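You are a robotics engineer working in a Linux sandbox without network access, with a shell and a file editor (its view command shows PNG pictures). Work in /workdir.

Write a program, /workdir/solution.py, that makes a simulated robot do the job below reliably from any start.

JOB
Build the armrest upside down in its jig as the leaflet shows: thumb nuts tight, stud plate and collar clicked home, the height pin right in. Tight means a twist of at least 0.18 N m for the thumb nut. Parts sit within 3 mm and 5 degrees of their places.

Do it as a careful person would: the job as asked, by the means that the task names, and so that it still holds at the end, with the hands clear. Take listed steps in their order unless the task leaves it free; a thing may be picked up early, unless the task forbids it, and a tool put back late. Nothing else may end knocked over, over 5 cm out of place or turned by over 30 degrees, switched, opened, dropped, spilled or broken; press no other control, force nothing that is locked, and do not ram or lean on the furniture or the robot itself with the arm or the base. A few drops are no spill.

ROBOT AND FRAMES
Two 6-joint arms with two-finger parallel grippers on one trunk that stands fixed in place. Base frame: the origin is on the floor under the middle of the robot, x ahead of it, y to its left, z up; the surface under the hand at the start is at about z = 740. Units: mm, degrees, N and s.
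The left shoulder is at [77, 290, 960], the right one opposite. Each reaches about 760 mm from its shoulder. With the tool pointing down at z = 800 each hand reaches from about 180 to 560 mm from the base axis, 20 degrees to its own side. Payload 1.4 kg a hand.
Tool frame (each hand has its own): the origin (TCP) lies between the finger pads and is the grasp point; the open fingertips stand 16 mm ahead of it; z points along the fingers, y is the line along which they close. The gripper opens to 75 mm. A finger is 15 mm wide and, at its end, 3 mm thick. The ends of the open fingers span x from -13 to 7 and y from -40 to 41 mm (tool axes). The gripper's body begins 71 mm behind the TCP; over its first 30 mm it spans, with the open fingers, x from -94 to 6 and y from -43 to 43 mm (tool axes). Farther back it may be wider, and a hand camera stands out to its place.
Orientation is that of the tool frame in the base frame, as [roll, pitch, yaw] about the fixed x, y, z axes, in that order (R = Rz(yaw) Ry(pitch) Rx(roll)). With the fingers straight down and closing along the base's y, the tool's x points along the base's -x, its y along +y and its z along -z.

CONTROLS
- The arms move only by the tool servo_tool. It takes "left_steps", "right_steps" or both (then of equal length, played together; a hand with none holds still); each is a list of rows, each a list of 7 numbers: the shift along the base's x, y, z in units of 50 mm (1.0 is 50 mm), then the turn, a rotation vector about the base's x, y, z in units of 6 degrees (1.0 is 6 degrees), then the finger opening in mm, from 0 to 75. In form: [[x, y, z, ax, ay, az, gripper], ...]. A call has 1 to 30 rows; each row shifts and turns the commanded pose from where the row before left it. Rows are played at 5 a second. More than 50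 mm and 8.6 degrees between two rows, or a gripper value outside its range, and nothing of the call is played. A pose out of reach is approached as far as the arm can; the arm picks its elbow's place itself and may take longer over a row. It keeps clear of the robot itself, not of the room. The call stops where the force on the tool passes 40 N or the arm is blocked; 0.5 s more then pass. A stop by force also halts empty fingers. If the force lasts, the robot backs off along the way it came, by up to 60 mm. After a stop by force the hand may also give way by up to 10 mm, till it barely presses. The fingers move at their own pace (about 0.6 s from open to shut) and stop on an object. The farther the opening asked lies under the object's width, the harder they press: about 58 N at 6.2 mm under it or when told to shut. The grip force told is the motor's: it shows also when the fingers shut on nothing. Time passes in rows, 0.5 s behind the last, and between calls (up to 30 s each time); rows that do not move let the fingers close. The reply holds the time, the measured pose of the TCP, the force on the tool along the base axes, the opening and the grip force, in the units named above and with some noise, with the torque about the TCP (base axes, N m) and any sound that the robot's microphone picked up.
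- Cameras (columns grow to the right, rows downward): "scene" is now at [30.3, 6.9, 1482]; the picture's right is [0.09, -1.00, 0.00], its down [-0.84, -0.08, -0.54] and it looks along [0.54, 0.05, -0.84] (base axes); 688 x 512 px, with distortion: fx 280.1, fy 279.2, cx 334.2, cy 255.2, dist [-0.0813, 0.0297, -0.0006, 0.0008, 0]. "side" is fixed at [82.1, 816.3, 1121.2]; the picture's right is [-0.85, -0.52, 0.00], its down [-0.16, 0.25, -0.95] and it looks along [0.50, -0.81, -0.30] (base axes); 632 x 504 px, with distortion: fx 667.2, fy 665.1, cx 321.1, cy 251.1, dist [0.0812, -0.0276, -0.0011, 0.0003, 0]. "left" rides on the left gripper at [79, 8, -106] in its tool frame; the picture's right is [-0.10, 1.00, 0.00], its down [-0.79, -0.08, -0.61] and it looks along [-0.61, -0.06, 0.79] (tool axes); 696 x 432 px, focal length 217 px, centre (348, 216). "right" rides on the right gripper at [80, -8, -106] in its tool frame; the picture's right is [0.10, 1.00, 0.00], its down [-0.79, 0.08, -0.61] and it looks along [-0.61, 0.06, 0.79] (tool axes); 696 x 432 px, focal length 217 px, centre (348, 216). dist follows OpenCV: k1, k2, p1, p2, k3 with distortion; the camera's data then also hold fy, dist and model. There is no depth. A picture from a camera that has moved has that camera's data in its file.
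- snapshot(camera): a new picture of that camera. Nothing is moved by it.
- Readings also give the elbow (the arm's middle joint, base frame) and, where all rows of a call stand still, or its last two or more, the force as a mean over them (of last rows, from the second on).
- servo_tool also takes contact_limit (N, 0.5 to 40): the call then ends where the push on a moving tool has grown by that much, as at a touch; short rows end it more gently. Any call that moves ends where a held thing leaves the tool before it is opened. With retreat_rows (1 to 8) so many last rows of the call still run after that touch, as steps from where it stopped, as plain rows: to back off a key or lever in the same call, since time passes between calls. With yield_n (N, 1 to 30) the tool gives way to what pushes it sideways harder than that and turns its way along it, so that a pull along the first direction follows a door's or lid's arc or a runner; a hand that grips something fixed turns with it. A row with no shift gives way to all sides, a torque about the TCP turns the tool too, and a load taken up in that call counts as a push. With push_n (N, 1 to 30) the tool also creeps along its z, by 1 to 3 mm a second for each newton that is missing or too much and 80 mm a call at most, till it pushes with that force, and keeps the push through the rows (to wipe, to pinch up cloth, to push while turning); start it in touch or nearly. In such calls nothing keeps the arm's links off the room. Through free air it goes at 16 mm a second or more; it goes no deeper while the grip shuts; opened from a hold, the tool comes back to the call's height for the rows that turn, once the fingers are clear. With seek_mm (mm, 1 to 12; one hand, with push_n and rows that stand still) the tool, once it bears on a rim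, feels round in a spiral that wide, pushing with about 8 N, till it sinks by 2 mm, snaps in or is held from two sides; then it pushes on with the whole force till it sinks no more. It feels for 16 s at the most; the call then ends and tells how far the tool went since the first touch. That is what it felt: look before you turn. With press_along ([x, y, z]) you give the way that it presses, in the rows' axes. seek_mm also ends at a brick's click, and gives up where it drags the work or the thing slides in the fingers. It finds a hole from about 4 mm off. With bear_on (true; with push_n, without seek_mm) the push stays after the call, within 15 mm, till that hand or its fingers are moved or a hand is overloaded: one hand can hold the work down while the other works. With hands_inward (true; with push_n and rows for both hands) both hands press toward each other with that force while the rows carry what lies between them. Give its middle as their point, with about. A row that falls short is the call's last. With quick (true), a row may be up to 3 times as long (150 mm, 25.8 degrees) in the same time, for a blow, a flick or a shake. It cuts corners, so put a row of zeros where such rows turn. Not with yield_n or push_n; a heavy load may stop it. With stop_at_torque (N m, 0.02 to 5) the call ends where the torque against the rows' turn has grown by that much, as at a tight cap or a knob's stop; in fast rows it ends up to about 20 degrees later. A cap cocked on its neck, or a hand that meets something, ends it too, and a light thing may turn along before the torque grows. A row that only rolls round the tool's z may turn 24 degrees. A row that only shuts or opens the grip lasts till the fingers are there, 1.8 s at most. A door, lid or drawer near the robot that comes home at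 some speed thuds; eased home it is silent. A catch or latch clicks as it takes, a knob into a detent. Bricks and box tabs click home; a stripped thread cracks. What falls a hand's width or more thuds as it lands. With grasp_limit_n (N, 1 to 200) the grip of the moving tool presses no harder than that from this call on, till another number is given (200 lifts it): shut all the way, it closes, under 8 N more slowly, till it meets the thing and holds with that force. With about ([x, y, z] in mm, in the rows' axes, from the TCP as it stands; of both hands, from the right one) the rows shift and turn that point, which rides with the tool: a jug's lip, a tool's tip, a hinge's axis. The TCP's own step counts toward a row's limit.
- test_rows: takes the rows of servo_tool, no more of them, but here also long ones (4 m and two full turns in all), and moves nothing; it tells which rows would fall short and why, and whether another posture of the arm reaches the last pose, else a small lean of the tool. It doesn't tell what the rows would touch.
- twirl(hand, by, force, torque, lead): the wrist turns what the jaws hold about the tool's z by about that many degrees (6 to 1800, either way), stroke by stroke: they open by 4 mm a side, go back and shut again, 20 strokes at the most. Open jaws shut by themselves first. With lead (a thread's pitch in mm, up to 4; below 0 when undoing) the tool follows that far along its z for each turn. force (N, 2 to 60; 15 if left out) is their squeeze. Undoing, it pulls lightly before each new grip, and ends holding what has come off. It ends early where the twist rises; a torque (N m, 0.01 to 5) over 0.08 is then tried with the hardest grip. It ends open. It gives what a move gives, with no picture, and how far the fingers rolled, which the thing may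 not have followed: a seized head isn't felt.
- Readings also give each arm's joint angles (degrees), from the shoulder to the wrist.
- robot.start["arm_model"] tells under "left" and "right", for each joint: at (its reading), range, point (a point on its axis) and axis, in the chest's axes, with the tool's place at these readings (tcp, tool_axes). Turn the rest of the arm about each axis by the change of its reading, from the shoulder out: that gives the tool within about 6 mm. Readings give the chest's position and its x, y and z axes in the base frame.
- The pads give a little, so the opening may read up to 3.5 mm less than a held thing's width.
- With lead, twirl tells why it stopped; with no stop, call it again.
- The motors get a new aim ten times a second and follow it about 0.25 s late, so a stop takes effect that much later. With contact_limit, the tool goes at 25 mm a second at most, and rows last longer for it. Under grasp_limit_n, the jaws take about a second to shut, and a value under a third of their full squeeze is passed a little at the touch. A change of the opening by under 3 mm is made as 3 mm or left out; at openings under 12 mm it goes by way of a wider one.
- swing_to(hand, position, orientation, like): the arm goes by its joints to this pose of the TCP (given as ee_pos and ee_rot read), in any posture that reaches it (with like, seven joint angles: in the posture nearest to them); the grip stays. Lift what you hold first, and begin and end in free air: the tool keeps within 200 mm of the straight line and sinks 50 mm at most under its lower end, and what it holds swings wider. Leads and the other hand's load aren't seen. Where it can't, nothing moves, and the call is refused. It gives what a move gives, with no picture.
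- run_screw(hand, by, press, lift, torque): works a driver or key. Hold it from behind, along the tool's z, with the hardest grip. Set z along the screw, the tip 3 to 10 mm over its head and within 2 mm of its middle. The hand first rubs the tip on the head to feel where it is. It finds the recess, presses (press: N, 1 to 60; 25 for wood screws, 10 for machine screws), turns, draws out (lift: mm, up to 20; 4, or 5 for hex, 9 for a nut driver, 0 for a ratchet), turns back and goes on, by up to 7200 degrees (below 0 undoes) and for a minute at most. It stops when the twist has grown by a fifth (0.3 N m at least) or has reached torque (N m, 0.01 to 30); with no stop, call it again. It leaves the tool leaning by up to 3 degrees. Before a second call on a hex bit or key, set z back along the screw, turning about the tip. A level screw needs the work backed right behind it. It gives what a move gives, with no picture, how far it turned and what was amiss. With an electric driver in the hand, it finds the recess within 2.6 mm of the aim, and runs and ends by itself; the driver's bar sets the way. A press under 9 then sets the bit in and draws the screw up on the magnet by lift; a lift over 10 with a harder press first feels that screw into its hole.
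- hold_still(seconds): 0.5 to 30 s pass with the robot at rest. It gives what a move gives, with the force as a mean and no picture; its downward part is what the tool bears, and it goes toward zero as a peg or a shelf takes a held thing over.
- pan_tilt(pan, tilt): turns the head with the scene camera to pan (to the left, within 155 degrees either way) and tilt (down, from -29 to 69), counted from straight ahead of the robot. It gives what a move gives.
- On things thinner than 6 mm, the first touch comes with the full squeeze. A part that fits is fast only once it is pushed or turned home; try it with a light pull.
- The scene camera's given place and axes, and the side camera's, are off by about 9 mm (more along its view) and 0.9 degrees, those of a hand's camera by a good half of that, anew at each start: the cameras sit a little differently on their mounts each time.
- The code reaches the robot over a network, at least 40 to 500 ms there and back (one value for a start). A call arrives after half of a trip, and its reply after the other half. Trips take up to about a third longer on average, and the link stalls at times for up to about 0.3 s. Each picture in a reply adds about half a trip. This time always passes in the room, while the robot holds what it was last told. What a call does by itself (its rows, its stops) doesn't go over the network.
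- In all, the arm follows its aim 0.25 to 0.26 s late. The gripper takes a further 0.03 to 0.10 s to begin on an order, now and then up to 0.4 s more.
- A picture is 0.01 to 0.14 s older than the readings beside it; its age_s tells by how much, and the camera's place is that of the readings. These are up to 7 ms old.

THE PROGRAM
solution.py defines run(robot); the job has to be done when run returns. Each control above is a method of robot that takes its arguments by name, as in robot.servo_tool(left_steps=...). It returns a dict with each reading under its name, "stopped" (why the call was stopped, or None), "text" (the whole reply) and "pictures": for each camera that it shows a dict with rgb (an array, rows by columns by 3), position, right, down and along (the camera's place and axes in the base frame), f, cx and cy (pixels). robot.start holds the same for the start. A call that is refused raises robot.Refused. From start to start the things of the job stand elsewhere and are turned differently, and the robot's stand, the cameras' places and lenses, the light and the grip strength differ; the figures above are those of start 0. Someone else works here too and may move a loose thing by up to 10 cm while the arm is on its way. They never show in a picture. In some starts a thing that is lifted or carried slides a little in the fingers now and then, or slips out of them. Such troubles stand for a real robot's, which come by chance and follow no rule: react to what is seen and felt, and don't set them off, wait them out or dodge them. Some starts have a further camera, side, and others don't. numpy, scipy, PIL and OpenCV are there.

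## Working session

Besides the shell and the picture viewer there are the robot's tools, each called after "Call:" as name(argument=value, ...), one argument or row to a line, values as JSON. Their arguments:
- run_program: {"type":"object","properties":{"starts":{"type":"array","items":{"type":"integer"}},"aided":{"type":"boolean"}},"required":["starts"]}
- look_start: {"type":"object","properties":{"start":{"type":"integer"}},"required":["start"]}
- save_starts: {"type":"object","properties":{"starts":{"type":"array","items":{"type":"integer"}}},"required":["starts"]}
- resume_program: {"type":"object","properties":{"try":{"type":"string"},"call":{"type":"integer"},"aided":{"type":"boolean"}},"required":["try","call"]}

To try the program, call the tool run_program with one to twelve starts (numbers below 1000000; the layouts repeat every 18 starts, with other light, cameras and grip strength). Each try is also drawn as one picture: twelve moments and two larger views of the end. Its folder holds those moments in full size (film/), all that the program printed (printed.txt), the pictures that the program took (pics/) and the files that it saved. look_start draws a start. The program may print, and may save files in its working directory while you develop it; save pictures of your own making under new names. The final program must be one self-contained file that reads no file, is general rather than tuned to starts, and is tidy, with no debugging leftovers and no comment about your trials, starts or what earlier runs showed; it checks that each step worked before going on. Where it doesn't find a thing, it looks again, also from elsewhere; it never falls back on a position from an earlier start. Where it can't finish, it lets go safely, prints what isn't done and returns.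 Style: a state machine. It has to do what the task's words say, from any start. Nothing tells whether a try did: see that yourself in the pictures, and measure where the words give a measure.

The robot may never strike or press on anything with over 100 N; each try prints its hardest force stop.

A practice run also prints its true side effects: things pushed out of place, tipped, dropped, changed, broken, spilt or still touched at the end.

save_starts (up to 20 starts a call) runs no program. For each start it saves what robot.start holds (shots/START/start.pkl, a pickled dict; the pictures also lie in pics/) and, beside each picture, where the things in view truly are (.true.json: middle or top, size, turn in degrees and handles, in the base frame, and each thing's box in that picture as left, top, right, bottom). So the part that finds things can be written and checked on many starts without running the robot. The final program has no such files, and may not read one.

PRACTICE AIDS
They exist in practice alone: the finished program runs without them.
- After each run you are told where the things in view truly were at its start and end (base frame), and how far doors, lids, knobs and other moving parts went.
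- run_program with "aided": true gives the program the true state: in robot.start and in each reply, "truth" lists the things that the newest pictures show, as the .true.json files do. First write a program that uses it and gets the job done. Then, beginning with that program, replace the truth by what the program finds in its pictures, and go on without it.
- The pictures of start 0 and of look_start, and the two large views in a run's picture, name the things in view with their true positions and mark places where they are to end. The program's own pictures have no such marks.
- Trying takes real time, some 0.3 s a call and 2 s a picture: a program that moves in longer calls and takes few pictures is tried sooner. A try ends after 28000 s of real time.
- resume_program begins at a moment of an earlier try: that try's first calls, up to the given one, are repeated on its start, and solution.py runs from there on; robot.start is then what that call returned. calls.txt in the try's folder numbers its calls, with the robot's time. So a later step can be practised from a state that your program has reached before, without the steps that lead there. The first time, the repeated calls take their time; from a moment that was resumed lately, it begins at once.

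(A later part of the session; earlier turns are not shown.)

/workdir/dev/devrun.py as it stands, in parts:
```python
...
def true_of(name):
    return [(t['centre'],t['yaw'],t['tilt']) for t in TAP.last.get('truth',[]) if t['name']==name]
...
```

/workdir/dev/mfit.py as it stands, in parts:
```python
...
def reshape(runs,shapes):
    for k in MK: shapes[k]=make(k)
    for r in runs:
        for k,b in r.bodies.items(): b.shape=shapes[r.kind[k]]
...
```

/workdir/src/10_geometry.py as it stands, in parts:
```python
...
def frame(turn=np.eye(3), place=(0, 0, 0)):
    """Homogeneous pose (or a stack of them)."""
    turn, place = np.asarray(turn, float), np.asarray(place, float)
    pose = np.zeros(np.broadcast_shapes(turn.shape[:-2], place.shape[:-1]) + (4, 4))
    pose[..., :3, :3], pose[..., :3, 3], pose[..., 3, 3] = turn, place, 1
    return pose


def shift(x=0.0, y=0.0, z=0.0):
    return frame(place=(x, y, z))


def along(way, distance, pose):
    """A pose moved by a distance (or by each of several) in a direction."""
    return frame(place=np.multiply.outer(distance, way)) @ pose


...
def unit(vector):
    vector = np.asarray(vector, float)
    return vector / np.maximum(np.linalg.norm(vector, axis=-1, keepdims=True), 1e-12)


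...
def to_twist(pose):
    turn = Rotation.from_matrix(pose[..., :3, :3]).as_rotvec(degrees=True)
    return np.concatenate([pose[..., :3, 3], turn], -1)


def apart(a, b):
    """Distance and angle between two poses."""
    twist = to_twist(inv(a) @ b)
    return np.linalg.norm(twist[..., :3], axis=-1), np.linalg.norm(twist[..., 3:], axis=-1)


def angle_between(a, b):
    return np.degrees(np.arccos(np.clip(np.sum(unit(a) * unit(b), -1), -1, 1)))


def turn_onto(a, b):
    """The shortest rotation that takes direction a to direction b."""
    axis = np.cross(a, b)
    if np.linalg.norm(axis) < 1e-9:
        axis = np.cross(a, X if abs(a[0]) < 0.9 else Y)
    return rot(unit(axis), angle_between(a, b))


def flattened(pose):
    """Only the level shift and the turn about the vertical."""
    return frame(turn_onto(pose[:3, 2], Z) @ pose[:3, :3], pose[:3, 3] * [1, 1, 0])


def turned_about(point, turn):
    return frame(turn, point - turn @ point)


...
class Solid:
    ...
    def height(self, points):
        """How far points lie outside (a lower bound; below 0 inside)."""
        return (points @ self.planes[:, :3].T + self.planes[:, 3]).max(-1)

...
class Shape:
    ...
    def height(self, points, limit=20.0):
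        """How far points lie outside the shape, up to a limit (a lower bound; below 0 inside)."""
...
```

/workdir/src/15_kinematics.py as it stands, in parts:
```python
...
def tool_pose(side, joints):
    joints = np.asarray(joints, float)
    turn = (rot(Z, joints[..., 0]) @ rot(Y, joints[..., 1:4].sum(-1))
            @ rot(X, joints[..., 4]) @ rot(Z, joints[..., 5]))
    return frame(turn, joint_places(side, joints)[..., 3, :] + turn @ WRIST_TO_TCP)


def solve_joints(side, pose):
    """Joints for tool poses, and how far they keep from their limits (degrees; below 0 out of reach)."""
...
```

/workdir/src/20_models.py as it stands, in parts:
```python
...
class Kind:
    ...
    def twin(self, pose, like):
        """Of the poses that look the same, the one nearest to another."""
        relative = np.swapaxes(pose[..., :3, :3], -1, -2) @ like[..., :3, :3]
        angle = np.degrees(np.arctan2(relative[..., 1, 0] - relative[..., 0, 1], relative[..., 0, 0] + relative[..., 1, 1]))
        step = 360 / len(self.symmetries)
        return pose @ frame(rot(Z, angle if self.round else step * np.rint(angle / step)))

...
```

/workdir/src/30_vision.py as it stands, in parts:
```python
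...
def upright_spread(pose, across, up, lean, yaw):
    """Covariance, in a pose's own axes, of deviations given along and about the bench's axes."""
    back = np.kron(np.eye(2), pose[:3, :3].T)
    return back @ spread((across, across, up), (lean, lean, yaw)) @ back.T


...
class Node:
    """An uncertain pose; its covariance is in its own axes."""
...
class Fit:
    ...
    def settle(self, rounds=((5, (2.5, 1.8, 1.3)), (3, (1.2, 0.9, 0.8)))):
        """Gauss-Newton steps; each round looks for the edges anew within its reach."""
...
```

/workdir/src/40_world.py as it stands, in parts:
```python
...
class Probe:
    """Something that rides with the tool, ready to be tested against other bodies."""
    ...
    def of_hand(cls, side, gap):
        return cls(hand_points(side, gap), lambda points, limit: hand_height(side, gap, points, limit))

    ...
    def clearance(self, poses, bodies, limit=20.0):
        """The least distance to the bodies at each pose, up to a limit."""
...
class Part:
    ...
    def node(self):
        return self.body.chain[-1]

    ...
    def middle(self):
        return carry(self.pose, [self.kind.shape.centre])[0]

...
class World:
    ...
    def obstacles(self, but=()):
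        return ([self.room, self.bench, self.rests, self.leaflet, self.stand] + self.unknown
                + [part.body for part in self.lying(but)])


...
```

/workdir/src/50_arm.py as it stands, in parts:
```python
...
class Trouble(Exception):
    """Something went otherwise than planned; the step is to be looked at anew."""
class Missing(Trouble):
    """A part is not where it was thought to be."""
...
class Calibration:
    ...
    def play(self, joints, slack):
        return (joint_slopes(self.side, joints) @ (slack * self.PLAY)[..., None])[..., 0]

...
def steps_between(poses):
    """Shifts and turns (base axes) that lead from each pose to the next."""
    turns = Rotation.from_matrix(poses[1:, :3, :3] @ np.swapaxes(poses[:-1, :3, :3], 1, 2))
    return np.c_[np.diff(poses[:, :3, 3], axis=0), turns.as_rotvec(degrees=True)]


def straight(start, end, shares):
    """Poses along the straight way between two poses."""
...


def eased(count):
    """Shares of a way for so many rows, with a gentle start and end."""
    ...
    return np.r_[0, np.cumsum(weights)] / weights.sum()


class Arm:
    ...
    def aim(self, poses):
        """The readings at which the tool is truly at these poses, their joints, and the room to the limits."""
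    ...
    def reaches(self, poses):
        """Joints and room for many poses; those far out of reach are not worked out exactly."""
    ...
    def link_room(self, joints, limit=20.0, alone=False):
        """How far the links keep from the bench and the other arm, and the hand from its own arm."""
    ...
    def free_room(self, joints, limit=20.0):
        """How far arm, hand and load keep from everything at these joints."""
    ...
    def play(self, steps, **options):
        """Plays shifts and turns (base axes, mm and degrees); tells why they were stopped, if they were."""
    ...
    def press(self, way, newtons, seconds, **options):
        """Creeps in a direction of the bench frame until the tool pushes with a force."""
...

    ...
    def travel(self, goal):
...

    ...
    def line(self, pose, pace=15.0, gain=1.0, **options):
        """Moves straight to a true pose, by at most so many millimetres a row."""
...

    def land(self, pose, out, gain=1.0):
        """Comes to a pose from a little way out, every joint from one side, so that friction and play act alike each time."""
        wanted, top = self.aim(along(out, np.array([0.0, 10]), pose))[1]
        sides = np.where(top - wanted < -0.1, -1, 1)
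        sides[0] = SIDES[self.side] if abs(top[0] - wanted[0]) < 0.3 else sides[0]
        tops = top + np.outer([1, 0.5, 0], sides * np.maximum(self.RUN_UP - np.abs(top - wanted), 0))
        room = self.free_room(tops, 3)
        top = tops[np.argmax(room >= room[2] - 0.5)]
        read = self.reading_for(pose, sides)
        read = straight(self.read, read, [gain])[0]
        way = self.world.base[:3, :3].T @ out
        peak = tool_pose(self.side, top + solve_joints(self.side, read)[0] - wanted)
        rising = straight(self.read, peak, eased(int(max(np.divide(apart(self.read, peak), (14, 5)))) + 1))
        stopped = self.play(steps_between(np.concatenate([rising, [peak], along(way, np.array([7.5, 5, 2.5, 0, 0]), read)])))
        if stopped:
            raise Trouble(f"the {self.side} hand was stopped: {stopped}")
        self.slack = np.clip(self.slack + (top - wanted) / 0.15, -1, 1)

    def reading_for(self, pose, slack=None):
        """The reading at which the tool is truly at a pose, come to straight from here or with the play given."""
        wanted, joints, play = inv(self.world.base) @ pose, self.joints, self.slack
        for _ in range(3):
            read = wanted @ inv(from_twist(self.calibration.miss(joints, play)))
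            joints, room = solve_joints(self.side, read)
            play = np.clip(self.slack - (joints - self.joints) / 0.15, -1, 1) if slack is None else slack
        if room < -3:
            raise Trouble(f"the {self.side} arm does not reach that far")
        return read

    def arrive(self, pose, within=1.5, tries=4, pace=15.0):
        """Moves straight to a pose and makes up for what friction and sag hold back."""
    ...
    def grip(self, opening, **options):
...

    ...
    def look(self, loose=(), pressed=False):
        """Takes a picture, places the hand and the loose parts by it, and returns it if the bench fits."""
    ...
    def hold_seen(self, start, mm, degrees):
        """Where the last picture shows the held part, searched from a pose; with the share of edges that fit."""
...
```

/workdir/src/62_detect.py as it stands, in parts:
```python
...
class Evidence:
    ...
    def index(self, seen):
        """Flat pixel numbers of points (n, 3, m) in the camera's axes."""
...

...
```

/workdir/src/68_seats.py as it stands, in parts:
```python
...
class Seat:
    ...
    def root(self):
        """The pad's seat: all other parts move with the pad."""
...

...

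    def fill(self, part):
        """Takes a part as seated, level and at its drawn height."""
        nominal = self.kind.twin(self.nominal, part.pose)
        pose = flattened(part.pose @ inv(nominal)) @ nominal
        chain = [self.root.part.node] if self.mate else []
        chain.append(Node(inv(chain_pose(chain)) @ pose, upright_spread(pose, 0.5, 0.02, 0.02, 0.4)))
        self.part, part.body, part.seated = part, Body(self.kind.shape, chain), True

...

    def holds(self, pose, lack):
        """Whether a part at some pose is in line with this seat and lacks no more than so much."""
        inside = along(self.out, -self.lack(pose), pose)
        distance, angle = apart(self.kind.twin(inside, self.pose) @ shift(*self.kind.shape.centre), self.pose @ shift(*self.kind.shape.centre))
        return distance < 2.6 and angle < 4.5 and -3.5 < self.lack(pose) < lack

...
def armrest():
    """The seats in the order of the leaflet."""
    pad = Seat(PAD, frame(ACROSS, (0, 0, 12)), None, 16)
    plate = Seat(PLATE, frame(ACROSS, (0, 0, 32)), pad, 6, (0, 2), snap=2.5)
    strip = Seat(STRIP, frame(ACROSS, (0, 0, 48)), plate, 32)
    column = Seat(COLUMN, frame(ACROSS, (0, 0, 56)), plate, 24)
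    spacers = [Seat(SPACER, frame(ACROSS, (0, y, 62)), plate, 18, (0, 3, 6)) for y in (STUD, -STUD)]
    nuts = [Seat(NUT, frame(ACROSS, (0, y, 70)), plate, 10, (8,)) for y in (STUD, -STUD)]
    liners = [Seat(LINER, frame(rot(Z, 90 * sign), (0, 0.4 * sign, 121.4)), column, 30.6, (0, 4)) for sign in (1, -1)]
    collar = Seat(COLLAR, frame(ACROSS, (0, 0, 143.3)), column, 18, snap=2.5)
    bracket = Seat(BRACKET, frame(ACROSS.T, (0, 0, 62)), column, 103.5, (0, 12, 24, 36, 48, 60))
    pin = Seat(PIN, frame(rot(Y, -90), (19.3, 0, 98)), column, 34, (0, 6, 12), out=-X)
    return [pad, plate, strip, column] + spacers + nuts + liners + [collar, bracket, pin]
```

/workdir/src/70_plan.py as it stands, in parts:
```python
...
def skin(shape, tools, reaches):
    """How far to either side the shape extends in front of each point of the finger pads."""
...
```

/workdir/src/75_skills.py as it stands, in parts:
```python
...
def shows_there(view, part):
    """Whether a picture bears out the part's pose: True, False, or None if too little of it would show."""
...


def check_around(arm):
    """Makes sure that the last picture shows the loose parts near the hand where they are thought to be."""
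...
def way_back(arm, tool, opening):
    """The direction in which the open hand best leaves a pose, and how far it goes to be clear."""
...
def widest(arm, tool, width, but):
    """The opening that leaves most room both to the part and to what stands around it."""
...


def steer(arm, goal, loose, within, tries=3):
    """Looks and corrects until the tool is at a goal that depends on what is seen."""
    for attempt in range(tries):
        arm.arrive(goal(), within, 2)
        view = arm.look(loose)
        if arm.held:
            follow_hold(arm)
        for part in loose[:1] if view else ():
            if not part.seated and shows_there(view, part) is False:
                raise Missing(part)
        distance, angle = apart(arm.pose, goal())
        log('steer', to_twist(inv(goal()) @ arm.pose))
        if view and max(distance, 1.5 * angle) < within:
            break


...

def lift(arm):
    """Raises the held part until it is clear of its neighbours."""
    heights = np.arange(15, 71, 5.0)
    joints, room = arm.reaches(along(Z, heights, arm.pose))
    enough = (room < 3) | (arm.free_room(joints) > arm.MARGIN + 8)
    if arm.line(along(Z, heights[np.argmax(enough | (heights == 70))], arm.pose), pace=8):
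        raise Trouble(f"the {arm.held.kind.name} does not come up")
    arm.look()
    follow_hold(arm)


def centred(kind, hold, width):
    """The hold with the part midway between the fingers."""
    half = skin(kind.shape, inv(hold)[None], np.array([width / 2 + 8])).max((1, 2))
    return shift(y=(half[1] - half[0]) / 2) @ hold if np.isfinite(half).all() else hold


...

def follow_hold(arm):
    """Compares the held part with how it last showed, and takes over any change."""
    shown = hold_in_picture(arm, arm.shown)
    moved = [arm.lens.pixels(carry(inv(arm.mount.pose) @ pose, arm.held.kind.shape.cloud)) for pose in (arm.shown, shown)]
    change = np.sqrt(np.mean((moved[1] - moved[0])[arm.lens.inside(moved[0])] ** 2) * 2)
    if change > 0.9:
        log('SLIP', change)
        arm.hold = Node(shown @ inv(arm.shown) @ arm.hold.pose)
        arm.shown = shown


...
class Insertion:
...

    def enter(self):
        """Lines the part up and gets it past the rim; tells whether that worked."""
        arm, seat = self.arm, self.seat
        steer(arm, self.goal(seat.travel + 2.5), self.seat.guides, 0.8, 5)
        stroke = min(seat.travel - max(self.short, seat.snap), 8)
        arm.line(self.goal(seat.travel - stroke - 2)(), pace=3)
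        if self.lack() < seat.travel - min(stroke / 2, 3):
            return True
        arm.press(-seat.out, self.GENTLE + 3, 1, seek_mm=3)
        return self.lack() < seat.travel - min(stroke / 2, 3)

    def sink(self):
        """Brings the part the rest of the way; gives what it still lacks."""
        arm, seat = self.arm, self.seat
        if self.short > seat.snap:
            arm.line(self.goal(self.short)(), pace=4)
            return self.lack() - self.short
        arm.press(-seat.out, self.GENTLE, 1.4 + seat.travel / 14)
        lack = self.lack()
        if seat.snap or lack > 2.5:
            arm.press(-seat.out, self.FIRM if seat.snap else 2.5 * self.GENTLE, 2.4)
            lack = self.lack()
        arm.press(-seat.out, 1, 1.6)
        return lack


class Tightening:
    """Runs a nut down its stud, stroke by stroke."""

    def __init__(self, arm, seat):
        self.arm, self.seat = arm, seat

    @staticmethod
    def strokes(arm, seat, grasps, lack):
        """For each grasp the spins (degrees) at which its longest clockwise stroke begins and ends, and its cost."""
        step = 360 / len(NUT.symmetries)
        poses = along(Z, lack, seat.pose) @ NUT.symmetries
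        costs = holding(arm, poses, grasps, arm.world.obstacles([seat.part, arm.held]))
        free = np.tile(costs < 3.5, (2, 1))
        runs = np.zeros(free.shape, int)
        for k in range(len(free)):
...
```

```bash
cd /workdir && python3 - <<'E'
p='src/50_arm.py'; s=open(p).read()
a=s.index("    def land(self"); b=s.index("    def reading_for")
s=s[:a]+'''    def land(self, pose, out, beyond=0.0):
        """Comes to a pose from a little way out, each joint from one side, so that friction and play act alike each time."""
        wanted, top = self.aim(along(out, np.array([0.0, 10]), pose))[1]
        sides = np.where(top - wanted < -0.1, -1, 1)
        tops = top + np.outer([1, 0.5, 0], sides * np.maximum(self.RUN_UP - np.abs(top - wanted), 0))
        room = self.free_room(tops, 3)
        top = tops[np.argmax(room >= room[2] - 0.5)]
        read, way = self.reading_for(pose, -sides), self.world.base[:3, :3].T @ out
        miss = read[:3, 3] - self.read[:3, 3]
        chance = np.clip(0.4 * (miss - way * (miss @ way)), -0.4, 0.4) + way * np.clip(0.6 * miss @ way, -1, 1)
        read = along(chance, -1, read)
        peak = tool_pose(self.side, top + solve_joints(self.side, read)[0] - wanted)
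        rising = straight(self.read, peak, eased(int(max(np.divide(apart(self.read, peak), (14, 5)))) + 1))
        heights = np.r_[np.linspace(7.5, -beyond, 4 + int(beyond / 2.5)), -beyond]
        stopped = self.play(steps_between(np.concatenate([rising, [peak], along(way, heights, read)])))
        if stopped:
            raise Trouble(f"the {self.side} hand was stopped: {stopped}")
        self.slack = np.clip(self.slack + (top - wanted) / 0.15, -1, 1)

    def wiggle(self, out, radius):
        """Feels about in a widening spiral across a direction, and comes back to the middle."""
        turns = np.arange(29)
        spiral = (rot(Z, 50 * turns) @ X) * (radius * np.minimum(turns / 25 + 0.3, 1) * (turns % 28 > 0))[:, None]
        self.play(steps_between(frame(place=spiral @ turn_onto(Z, out).T @ self.world.base[:3, :3])))

'''+s[b:]
open(p,'w').write(s)

p='src/75_skills.py'; s=open(p).read()
a=s.index("def steer("); b=s.index("def lift(")
s=s[:a]+'''def steer(arm, goal, loose, within, tries=3, out=None):
    """Looks and corrects until the tool is at a goal that depends on what is seen; most exactly if a way out is given."""
    for _ in range(tries):
        if out is None:
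            arm.arrive(goal(), within, 2)
        else:
            arm.land(goal(), out)
        view = arm.look(loose)
        if arm.held:
            follow_hold(arm)
        for part in loose[:1] if view else ():
            if not part.seated and shows_there(view, part) is False:
                raise Missing(part)
        miss = arm.pose[:3, 3] - goal()[:3, 3]
        log('steer', miss, to_twist(inv(goal()) @ arm.pose)[3:])
        miss -= 0 if out is None else 0.7 * out * (miss @ out)
        if view and max(np.linalg.norm(miss), 1.2 * apart(arm.pose, goal())[1]) < within:
            return True
    return False


def reach_for(arm, part, tool, opening):
    """Brings the open fingers round a part, to the place that a tool pose has on it."""
    way, distance = way_back(arm, tool, opening)
    planned = part.pose
    log('reach', part.kind.name, arm.side, 'open', opening, 'way', way, distance)
    arm.grip(opening)
    arm.travel(arm.aim(along(way, distance, tool))[1])

    def goal(height):
        return lambda: along(way, height, part.kind.twin(part.pose, planned) @ inv(planned) @ tool)

    steer(arm, goal(distance), [part], 6.0, 1)
    check_around(arm)
    if distance > 25:
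        steer(arm, goal(20), [part], 2.5, 2)
    steer(arm, goal(8), [part], 1.5, 3, way)
    arm.line(goal(0)(), pace=3)
    if not arm.look([part]) or apart(arm.pose, goal(0)())[0] > 1.8:
        steer(arm, goal(0), [part], 1.2, 2, way)
    log('at', arm.pose[:3, 3] - goal(0)()[:3, 3])


def take(arm, part, grasp, tool):
    """Grips a part that lies free and measures how it sits in the fingers."""
    width, kind = grasp.widths[0], part.kind
    log('take', kind.name, 'grasp', to_twist(grasp.poses[0]), 'skew', grasp.skews[0])
    opening = widest(arm, tool, width, [part])
    if kind.shape.half.min() < 5:
        room = Probe.of_hand(arm.side, opening).clearance(along(-Z, np.arange(4.0), tool), arm.world.obstacles([part]), 2)
        tool = along(-Z, np.argmax(room < 0.3), tool)
    part.node.cov = part.node.cov + upright_spread(part.pose, 2, 0.05, 0.05, 2)
    reach_for(arm, part, tool, opening)
    arm.grip(0)
    if not (-14 if grasp.skews[0] else -6) < arm.gap - width < 3:
        arm.grip(opening)
        raise Missing(part)
    part.node.pose = arm.pose @ pinched(kind, inv(arm.pose) @ part.pose, width)
    skew = grasp.skews[0]
    part.node.cov = part.node.cov + upright_spread(part.pose, 1.0, 0.05 + skew / 10 + 0.5 * (kind.weight < 0.4), 0.05 + skew / 4, 1 + skew / 4)
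    view = arm.look([part])
    hold = inv(view.chain[0].pose if view else arm.pose) @ part.pose
    arm.held, arm.hold, arm.pinch = part, Node(hold), arm.gap
    arm.shown, moved = hold_in_picture(arm, hold)
    arm.hold = Node(arm.shown if moved else hold)
    log('hold', to_twist(inv(grasp.poses[0]) @ inv(kind.twin(hold, inv(grasp.poses[0])))), 'bias', to_twist(inv(hold) @ arm.shown), moved)


'''+s[b:]
a=s.index("def centred("); b=s.index("def follow_hold(")
s=s[:a]+'''def pinched(kind, hold, width):
    """The hold as the shutting fingers make it: the part square to the pads and midway between them."""
    axes = np.vstack([hold[:3, :3] @ axis for axis, _, _ in kind.pinches])
    axis = axes[np.abs(axes[:, 1]).argmax()]
    if kind.round:
        axis = unit(Y - hold[:3, 2] * hold[1, 2])
    hold = turned_about((0, 0, TIP - 5), turn_onto(axis * np.sign(axis[1]), Y)) @ hold
    half = skin(kind.shape, inv(hold)[None], np.array([width / 2 + 8])).max((1, 2))
    return shift(y=(half[1] - half[0]) / 2) @ hold if np.isfinite(half).all() else hold


def hold_in_picture(arm, start):
    """Where the last picture shows the held part, and whether that is farther from a pose than errors would explain."""
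    (near, near_share), (far, far_share) = arm.hold_seen(start, 1.0, 2.0), arm.hold_seen(start, 5.0, 8.0)
    log('   shares', round(near_share, 2), round(far_share, 2), to_twist(inv(start) @ near), to_twist(inv(start) @ far))
    return (far, True) if far_share > near_share + 0.08 else (near, False)


'''+s[b:]
s=s.replace("shown = hold_in_picture(arm, arm.shown)\n","shown = hold_in_picture(arm, arm.shown)[0]\n")
a=s.index("    def enter(self):")
s=s[:a]+'''    def enter(self):
        """Lines the part up and gets it past the rim; tells whether that worked."""
        arm, seat = self.arm, self.seat
        hover, depth = self.goal(seat.travel + 3.5), min(seat.travel - max(self.short, seat.snap), 6)
        arm.land(hover(), seat.out)
        steer(arm, hover, seat.guides, 0.9, 4, seat.out)
        arm.land(hover(), seat.out, beyond=3.5 + max(depth, 5))
        for radius in (3, 5.5, 0):
            lack = self.lack()
            if lack < seat.travel - depth / 2 and self.in_line():
                return True
            if radius:
                arm.wiggle(seat.out, radius)
        return False

    def in_line(self):
        """Whether the last picture shows the part square over its seat."""
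        return self.seat.holds(self.arm.view.chain[0].pose @ self.arm.hold.pose, self.seat.travel, slack=1.5)

    def back_out(self):
        arm = self.arm
        arm.line(along(self.seat.out, self.seat.travel + 6 - self.seat.lack(arm.pose @ arm.hold.pose), arm.pose), pace=5)

    def sink(self):
        """Brings the part the rest of the way; tells whether it is far enough in to be let go."""
        arm, seat = self.arm, self.seat
        if seat.kind is NUT:
            arm.press(-Z, self.GENTLE, 1.4)
            Strokes(arm, seat, inv(arm.hold.pose), arm.held).begin_thread(self.turn)
        elif self.short > seat.snap:
            arm.line(self.goal(self.short)(), pace=4, contact_limit=18)
            return self.lack() < self.short + min(4, (seat.travel - self.short) / 2)
        else:
            arm.press(-seat.out, self.GENTLE, 1.4 + seat.travel / 14)
        lack = self.lack()
        if seat.snap or lack > self.short + 2.5 and self.in_line():
            arm.press(-seat.out, self.FIRM if seat.snap else 2.5 * self.GENTLE, 2.4)
            lack = self.lack()
        arm.press(-seat.out, 1, 1.6)
        return lack < max(self.short + 2.5, seat.travel / 3, seat.snap + 2)


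class Strokes:
    """How far a hand can circle a stud while it holds the nut by some grasp."""

    OPENING, STEP = 35.0, 5.0

    def __init__(self, arm, seat, grasp, part):
        self.arm, self.seat, self.grasp, self.part = arm, seat, grasp, part
        self.lack = seat.shorts[0]
        spins = np.arange(0, 360, self.STEP)
        tools = np.array([along(Z, lack, seat.pose) @ frame(rot(Z, spins)) @ grasp for lack in (0, self.lack)]).reshape(-1, 4, 4)
        joints, room = arm.reaches(tools)
        some = np.flatnonzero((room > 8) & (np.abs(joints[:, 4]) < 72))
        free = np.zeros(len(tools), bool)
        free[some] = ((Probe.of_hand(arm.side, self.OPENING).clearance(tools[some], arm.world.obstacles([part]), 5) > 3.5)
                      & (arm.link_room(joints[some], 5, alone=True) > 3.5))
        self.free = free.reshape(2, -1).all(0)
        runs = [0]
        for free in np.tile(self.free, 2):
            runs.append((runs[-1] + 1) * free)
        self.first, self.span = self.STEP * (np.argmax(runs) - 1), self.STEP * (min(max(runs), 23) - 1)

    @classmethod
    def longest(cls, arms, seat, part):
        grasps = [frame(DOWN @ rot(Y, lean), (0, 0, height)) @ shift(z=5 - TIP) for lean in range(-60, 31, 10) for height in (18, 20.5)]
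        return max((cls(arm, seat, grasp, part) for arm in arms for grasp in grasps),
                   key=lambda strokes: strokes.span - angle_between(strokes.grasp[:3, 2], -Z) / 2 - 2 * strokes.grasp[2, 3])

    def tool(self, spin):
        return along(Z, self.lack, self.seat.pose) @ frame(rot(Z, spin)) @ self.grasp

    def turn(self, start, end, pace, **options):
        """Circles from one spin to another by so many degrees a row; gives why it stopped and how far it turned."""
        arm = self.arm
        before = arm.pose
        spins = start + (end - start) * eased(int(abs(end - start) / pace) + 2)
        stopped = arm.play(steps_between(arm.aim(self.tool(spins))[0]), **options)
        return stopped, -to_twist(arm.pose @ inv(before))[5]

    def begin_thread(self, turn):
        """Gives the nut its first turn, so that it stays on the stud."""
        spin = np.degrees(np.arctan2(turn[1, 0], turn[0, 0]))
        ahead = self.free[(round(spin / self.STEP) - np.arange(1, 13)) % len(self.free)]
        self.turn(spin, spin - self.STEP * max(np.argmin(np.r_[ahead, False]), 1), 5, push_n=4, press_along=[0, 0, -1], stop_at_torque=0.3)

    def measure(self):
        """Sees how far the nut still stands over its place."""
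        self.part.put(along(Z, self.lack, self.seat.pose), upright_spread(self.seat.pose, 0.4, 0.7, 0.3, 1))
        view = self.arm.look([self.part] + self.seat.guides)
        if view and shows_there(view, self.part) is False:
            raise Missing(self.part)
        self.lack = self.seat.lack(self.part.pose)
        log('nut at', round(self.lack, 2), self.arm.pose[:3, 3] - self.tool(self.first)[:3, 3], true_of('thumb nut'), true_of('arm column'))

    def stroke(self, pace, torque):
        """Grips, turns and opens; tells whether the twist rose to the torque, and how far the nut turned."""
        arm = self.arm
        arm.grip(0)
        if not 20 < arm.gap < 29:
            arm.grip(self.OPENING)
            raise Missing(self.part)
        stopped, turned = self.turn(self.first, self.first - self.span, pace, push_n=3, press_along=[0, 0, -1], stop_at_torque=torque)
        log('stroke', stopped, turned)
        arm.grip(self.OPENING)
        log('sprung', arm.pose[:3, 3] - self.tool(self.first - turned)[:3, 3])
        self.lack -= turned / 360 * self.PITCH
        arm.line(self.tool(self.first - turned))
        self.turn(self.first - turned, self.first, 8)
        arm.arrive(self.tool(self.first), 1.2, 2)
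        self.measure()
        arm.arrive(self.tool(self.first), 1.5, 2)
        return stopped, turned

    PITCH = 1.0
'''
open(p,'w').write(s)

p='src/68_seats.py'; s=open(p).read()
s=s.replace("plate, 10, (8,))","plate, 10, (5.5,))")
s=s.replace('''    def holds(self, pose, lack):
        """Whether a part at some pose is in line with this seat and lacks no more than so much."""''','''    def holds(self, pose, lack, slack=1.0):
        """Whether a part at some pose is in line with this seat and lacks no more than so much."""''')
s=s.replace("return distance < 2.6 and angle < 4.5 and","return distance < 2.6 * slack and angle < 4.5 * slack and")
s=s.replace('''    def fill(self, part):
        """Takes a part as seated, level and at its drawn height."""
        nominal = self.kind.twin(self.nominal, part.pose)
        pose = flattened(part.pose @ inv(nominal)) @ nominal
        chain = [self.root.part.node] if self.mate else []
''','''    def fill(self, part, views):
        """Takes a part as seated, level and at its drawn height, where the pictures show it within its play."""
        part.put(self.kind.twin(self.pose, part.pose), upright_spread(self.pose, 0.4, 0.02, 0.02, 0.5))
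        for view in views:
            view.bodies = [body for body in view.bodies if body.shape is not self.kind.shape or body.trust and body in self.settled] + [part.body]
        Fit(views, [part.node]).settle()
        pose, chain = part.pose, [self.root.part.node] if self.mate else []
''')
open(p,'w').write(s)
E
```

```text
(no output)
```

```bash
cd /workdir; wc -l src/*.py; cat dev/devrun.py
```

```text
    12 src/00_head.py
   259 src/10_geometry.py
    85 src/15_kinematics.py
   256 src/20_models.py
   280 src/30_vision.py
   131 src/40_world.py
   459 src/50_arm.py
    56 src/60_survey.py
   259 src/62_detect.py
    90 src/68_seats.py
   268 src/70_plan.py
   399 src/75_skills.py
   265 src/80_job.py
  2819 total
"""Development wrapper: runs the sources with logging hooks."""
import glob,sys,pickle,time,io,traceback,os
for _f in sorted(glob.glob('/workdir/src/*.py')):
    exec(compile(open(_f).read(),_f,'exec'))
np.set_printoptions(precision=2,suppress=True,linewidth=200)
_G=globals()
def _named():
    d={}
    for k,v in list(_G.items()):
        if isinstance(v,Kind): d['K:'+k]=v; d['S:'+k]=v.shape
        elif isinstance(v,Shape): d['G:'+k]=v
    for s in (1,-1): d[f'F:{s}']=FINGERS[s]
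    for s in SIDES: d['B:'+s]=BODY_ROOM[s]
    return d
class _P(pickle.Pickler):
    def __init__(s,f): super().__init__(f); s.ids={id(v):k for k,v in _named().items()}
    def persistent_id(s,o):
        if isinstance(o,Tap): return 'robot'
        return s.ids.get(id(o))
class _U(pickle.Unpickler):
    robot=None
    def find_class(s,m,n):
        if n in _G and m in ('devrun','lib','__main__','builtins') and isinstance(_G[n],type): return _G[n]
        return super().find_class(m,n)
    def persistent_load(s,k): return s.robot if k=='robot' else _named()[k]
def dump(o,path):
    with open(path,'wb') as f: _P(f).dump(o)
def undump(path,robot=None):
    with open(path,'rb') as f:
        u=_U(f); u.robot=robot; return u.load()
View.__getstate__=lambda s:{k:v for k,v in s.__dict__.items() if k in('chain','bodies','focal','middle','rgb','size','quality','n')}
def _setstate(s,d):
    s.__dict__.update(d); s.smooth=cv2.GaussianBlur(s.rgb.astype(np.float32),(0,0),0.6)
View.__setstate__=_setstate
LOG=None; T0=time.time(); TAP=None
def log(*a):
    if LOG: print(f'[{TAP.n:4d} {TAP.t:6.0f} {time.process_time():5.0f}]',*a,file=LOG,flush=True)
class Tap:
    def __init__(s,robot):
        s.raw=open('raw.txt','w'); s.r=robot; s.n=0; s.t=robot.start['time']; s.start=robot.start; s.Refused=robot.Refused; s.pics=0
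    def __getattr__(s,k):
        f=getattr(s.r,k)
        def g(**kw):
            r=f(**kw); s.n+=1; print('#',s.n,k,{a:(np.round(b,3).tolist() if isinstance(b,list) else b) for a,b in kw.items()},'\n'+r['text'],file=s.raw,flush=True); s.t=r.get('time',s.t); s.last=r
            if k=='snapshot': s.pics+=1
            else:
                h='left' if 'left_steps' in kw else 'right' if 'right_steps' in kw else kw.get('hand')
                if h:
                    rows=np.array(kw.get(h+'_steps',[[0]*7]))
                    ex={a:b for a,b in kw.items() if not a.endswith('_steps') and a!='press_along'}
                    txt=[l for l in r["text"].split("\n") if l and not any(l.startswith(p) for p in("time:","left_","right_","chest","head","left joints","right joints"))]
                    log('   ',k[:5],h[0],len(rows),rows[:,:6].sum(0)*[50,50,50,6,6,6],'g',rows[-1,6],ex or '','->',np.array(r[h+'_ee_pos']),'F',np.array(r[h+'_contact_force']),'T',np.array(r[h+'_torque']),'gap',r[h+'_finger_gap'],r[h+'_grip_force'],' | '.join(txt))
            return r
        return g
_look=Arm.look
def _logged_look(s,*a,**k):
    before=s.pose; v=_look(s,*a,**k)
    if v is None:
        log('LOOK',s.side,'FAILED'); return v
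    v.n=TAP.n; tool=v.chain[0]
    log('look',s.side,'q%.2f'%v.quality,'miss',to_twist(inv(before)@tool.pose),'sd',np.sqrt(np.diag(tool.cov)))
    os.makedirs('views',exist_ok=True); dump(v,f'views/{TAP.n:04d}.pkl')
    return v
def true_of(name):
    return [(t['centre'],t['yaw'],t['tilt']) for t in TAP.last.get('truth',[]) if t['name']==name]
def begin(robot):
    global LOG,TAP
    LOG=open('log.txt','w'); TAP=Tap(robot); Arm.look=_logged_look
    return TAP
def checkpoint(job,state):
    os.makedirs('cp',exist_ok=True); name=state.__name__ if state else 'end'
    log('== STATE',name, job.seat.kind.name if getattr(job,'seat',None) else '')
    dump((job,name),f'cp/{TAP.n:04d}_{name}.pkl')
def restore(robot,path):
    """continue from a checkpoint; call numbering goes on"""
    job,name=undump(glob.glob(path)[0],robot); robot.n=int(os.path.basename(glob.glob(path)[0])[:4])
    return job,(getattr(job,name) if name!='end' else None)
```

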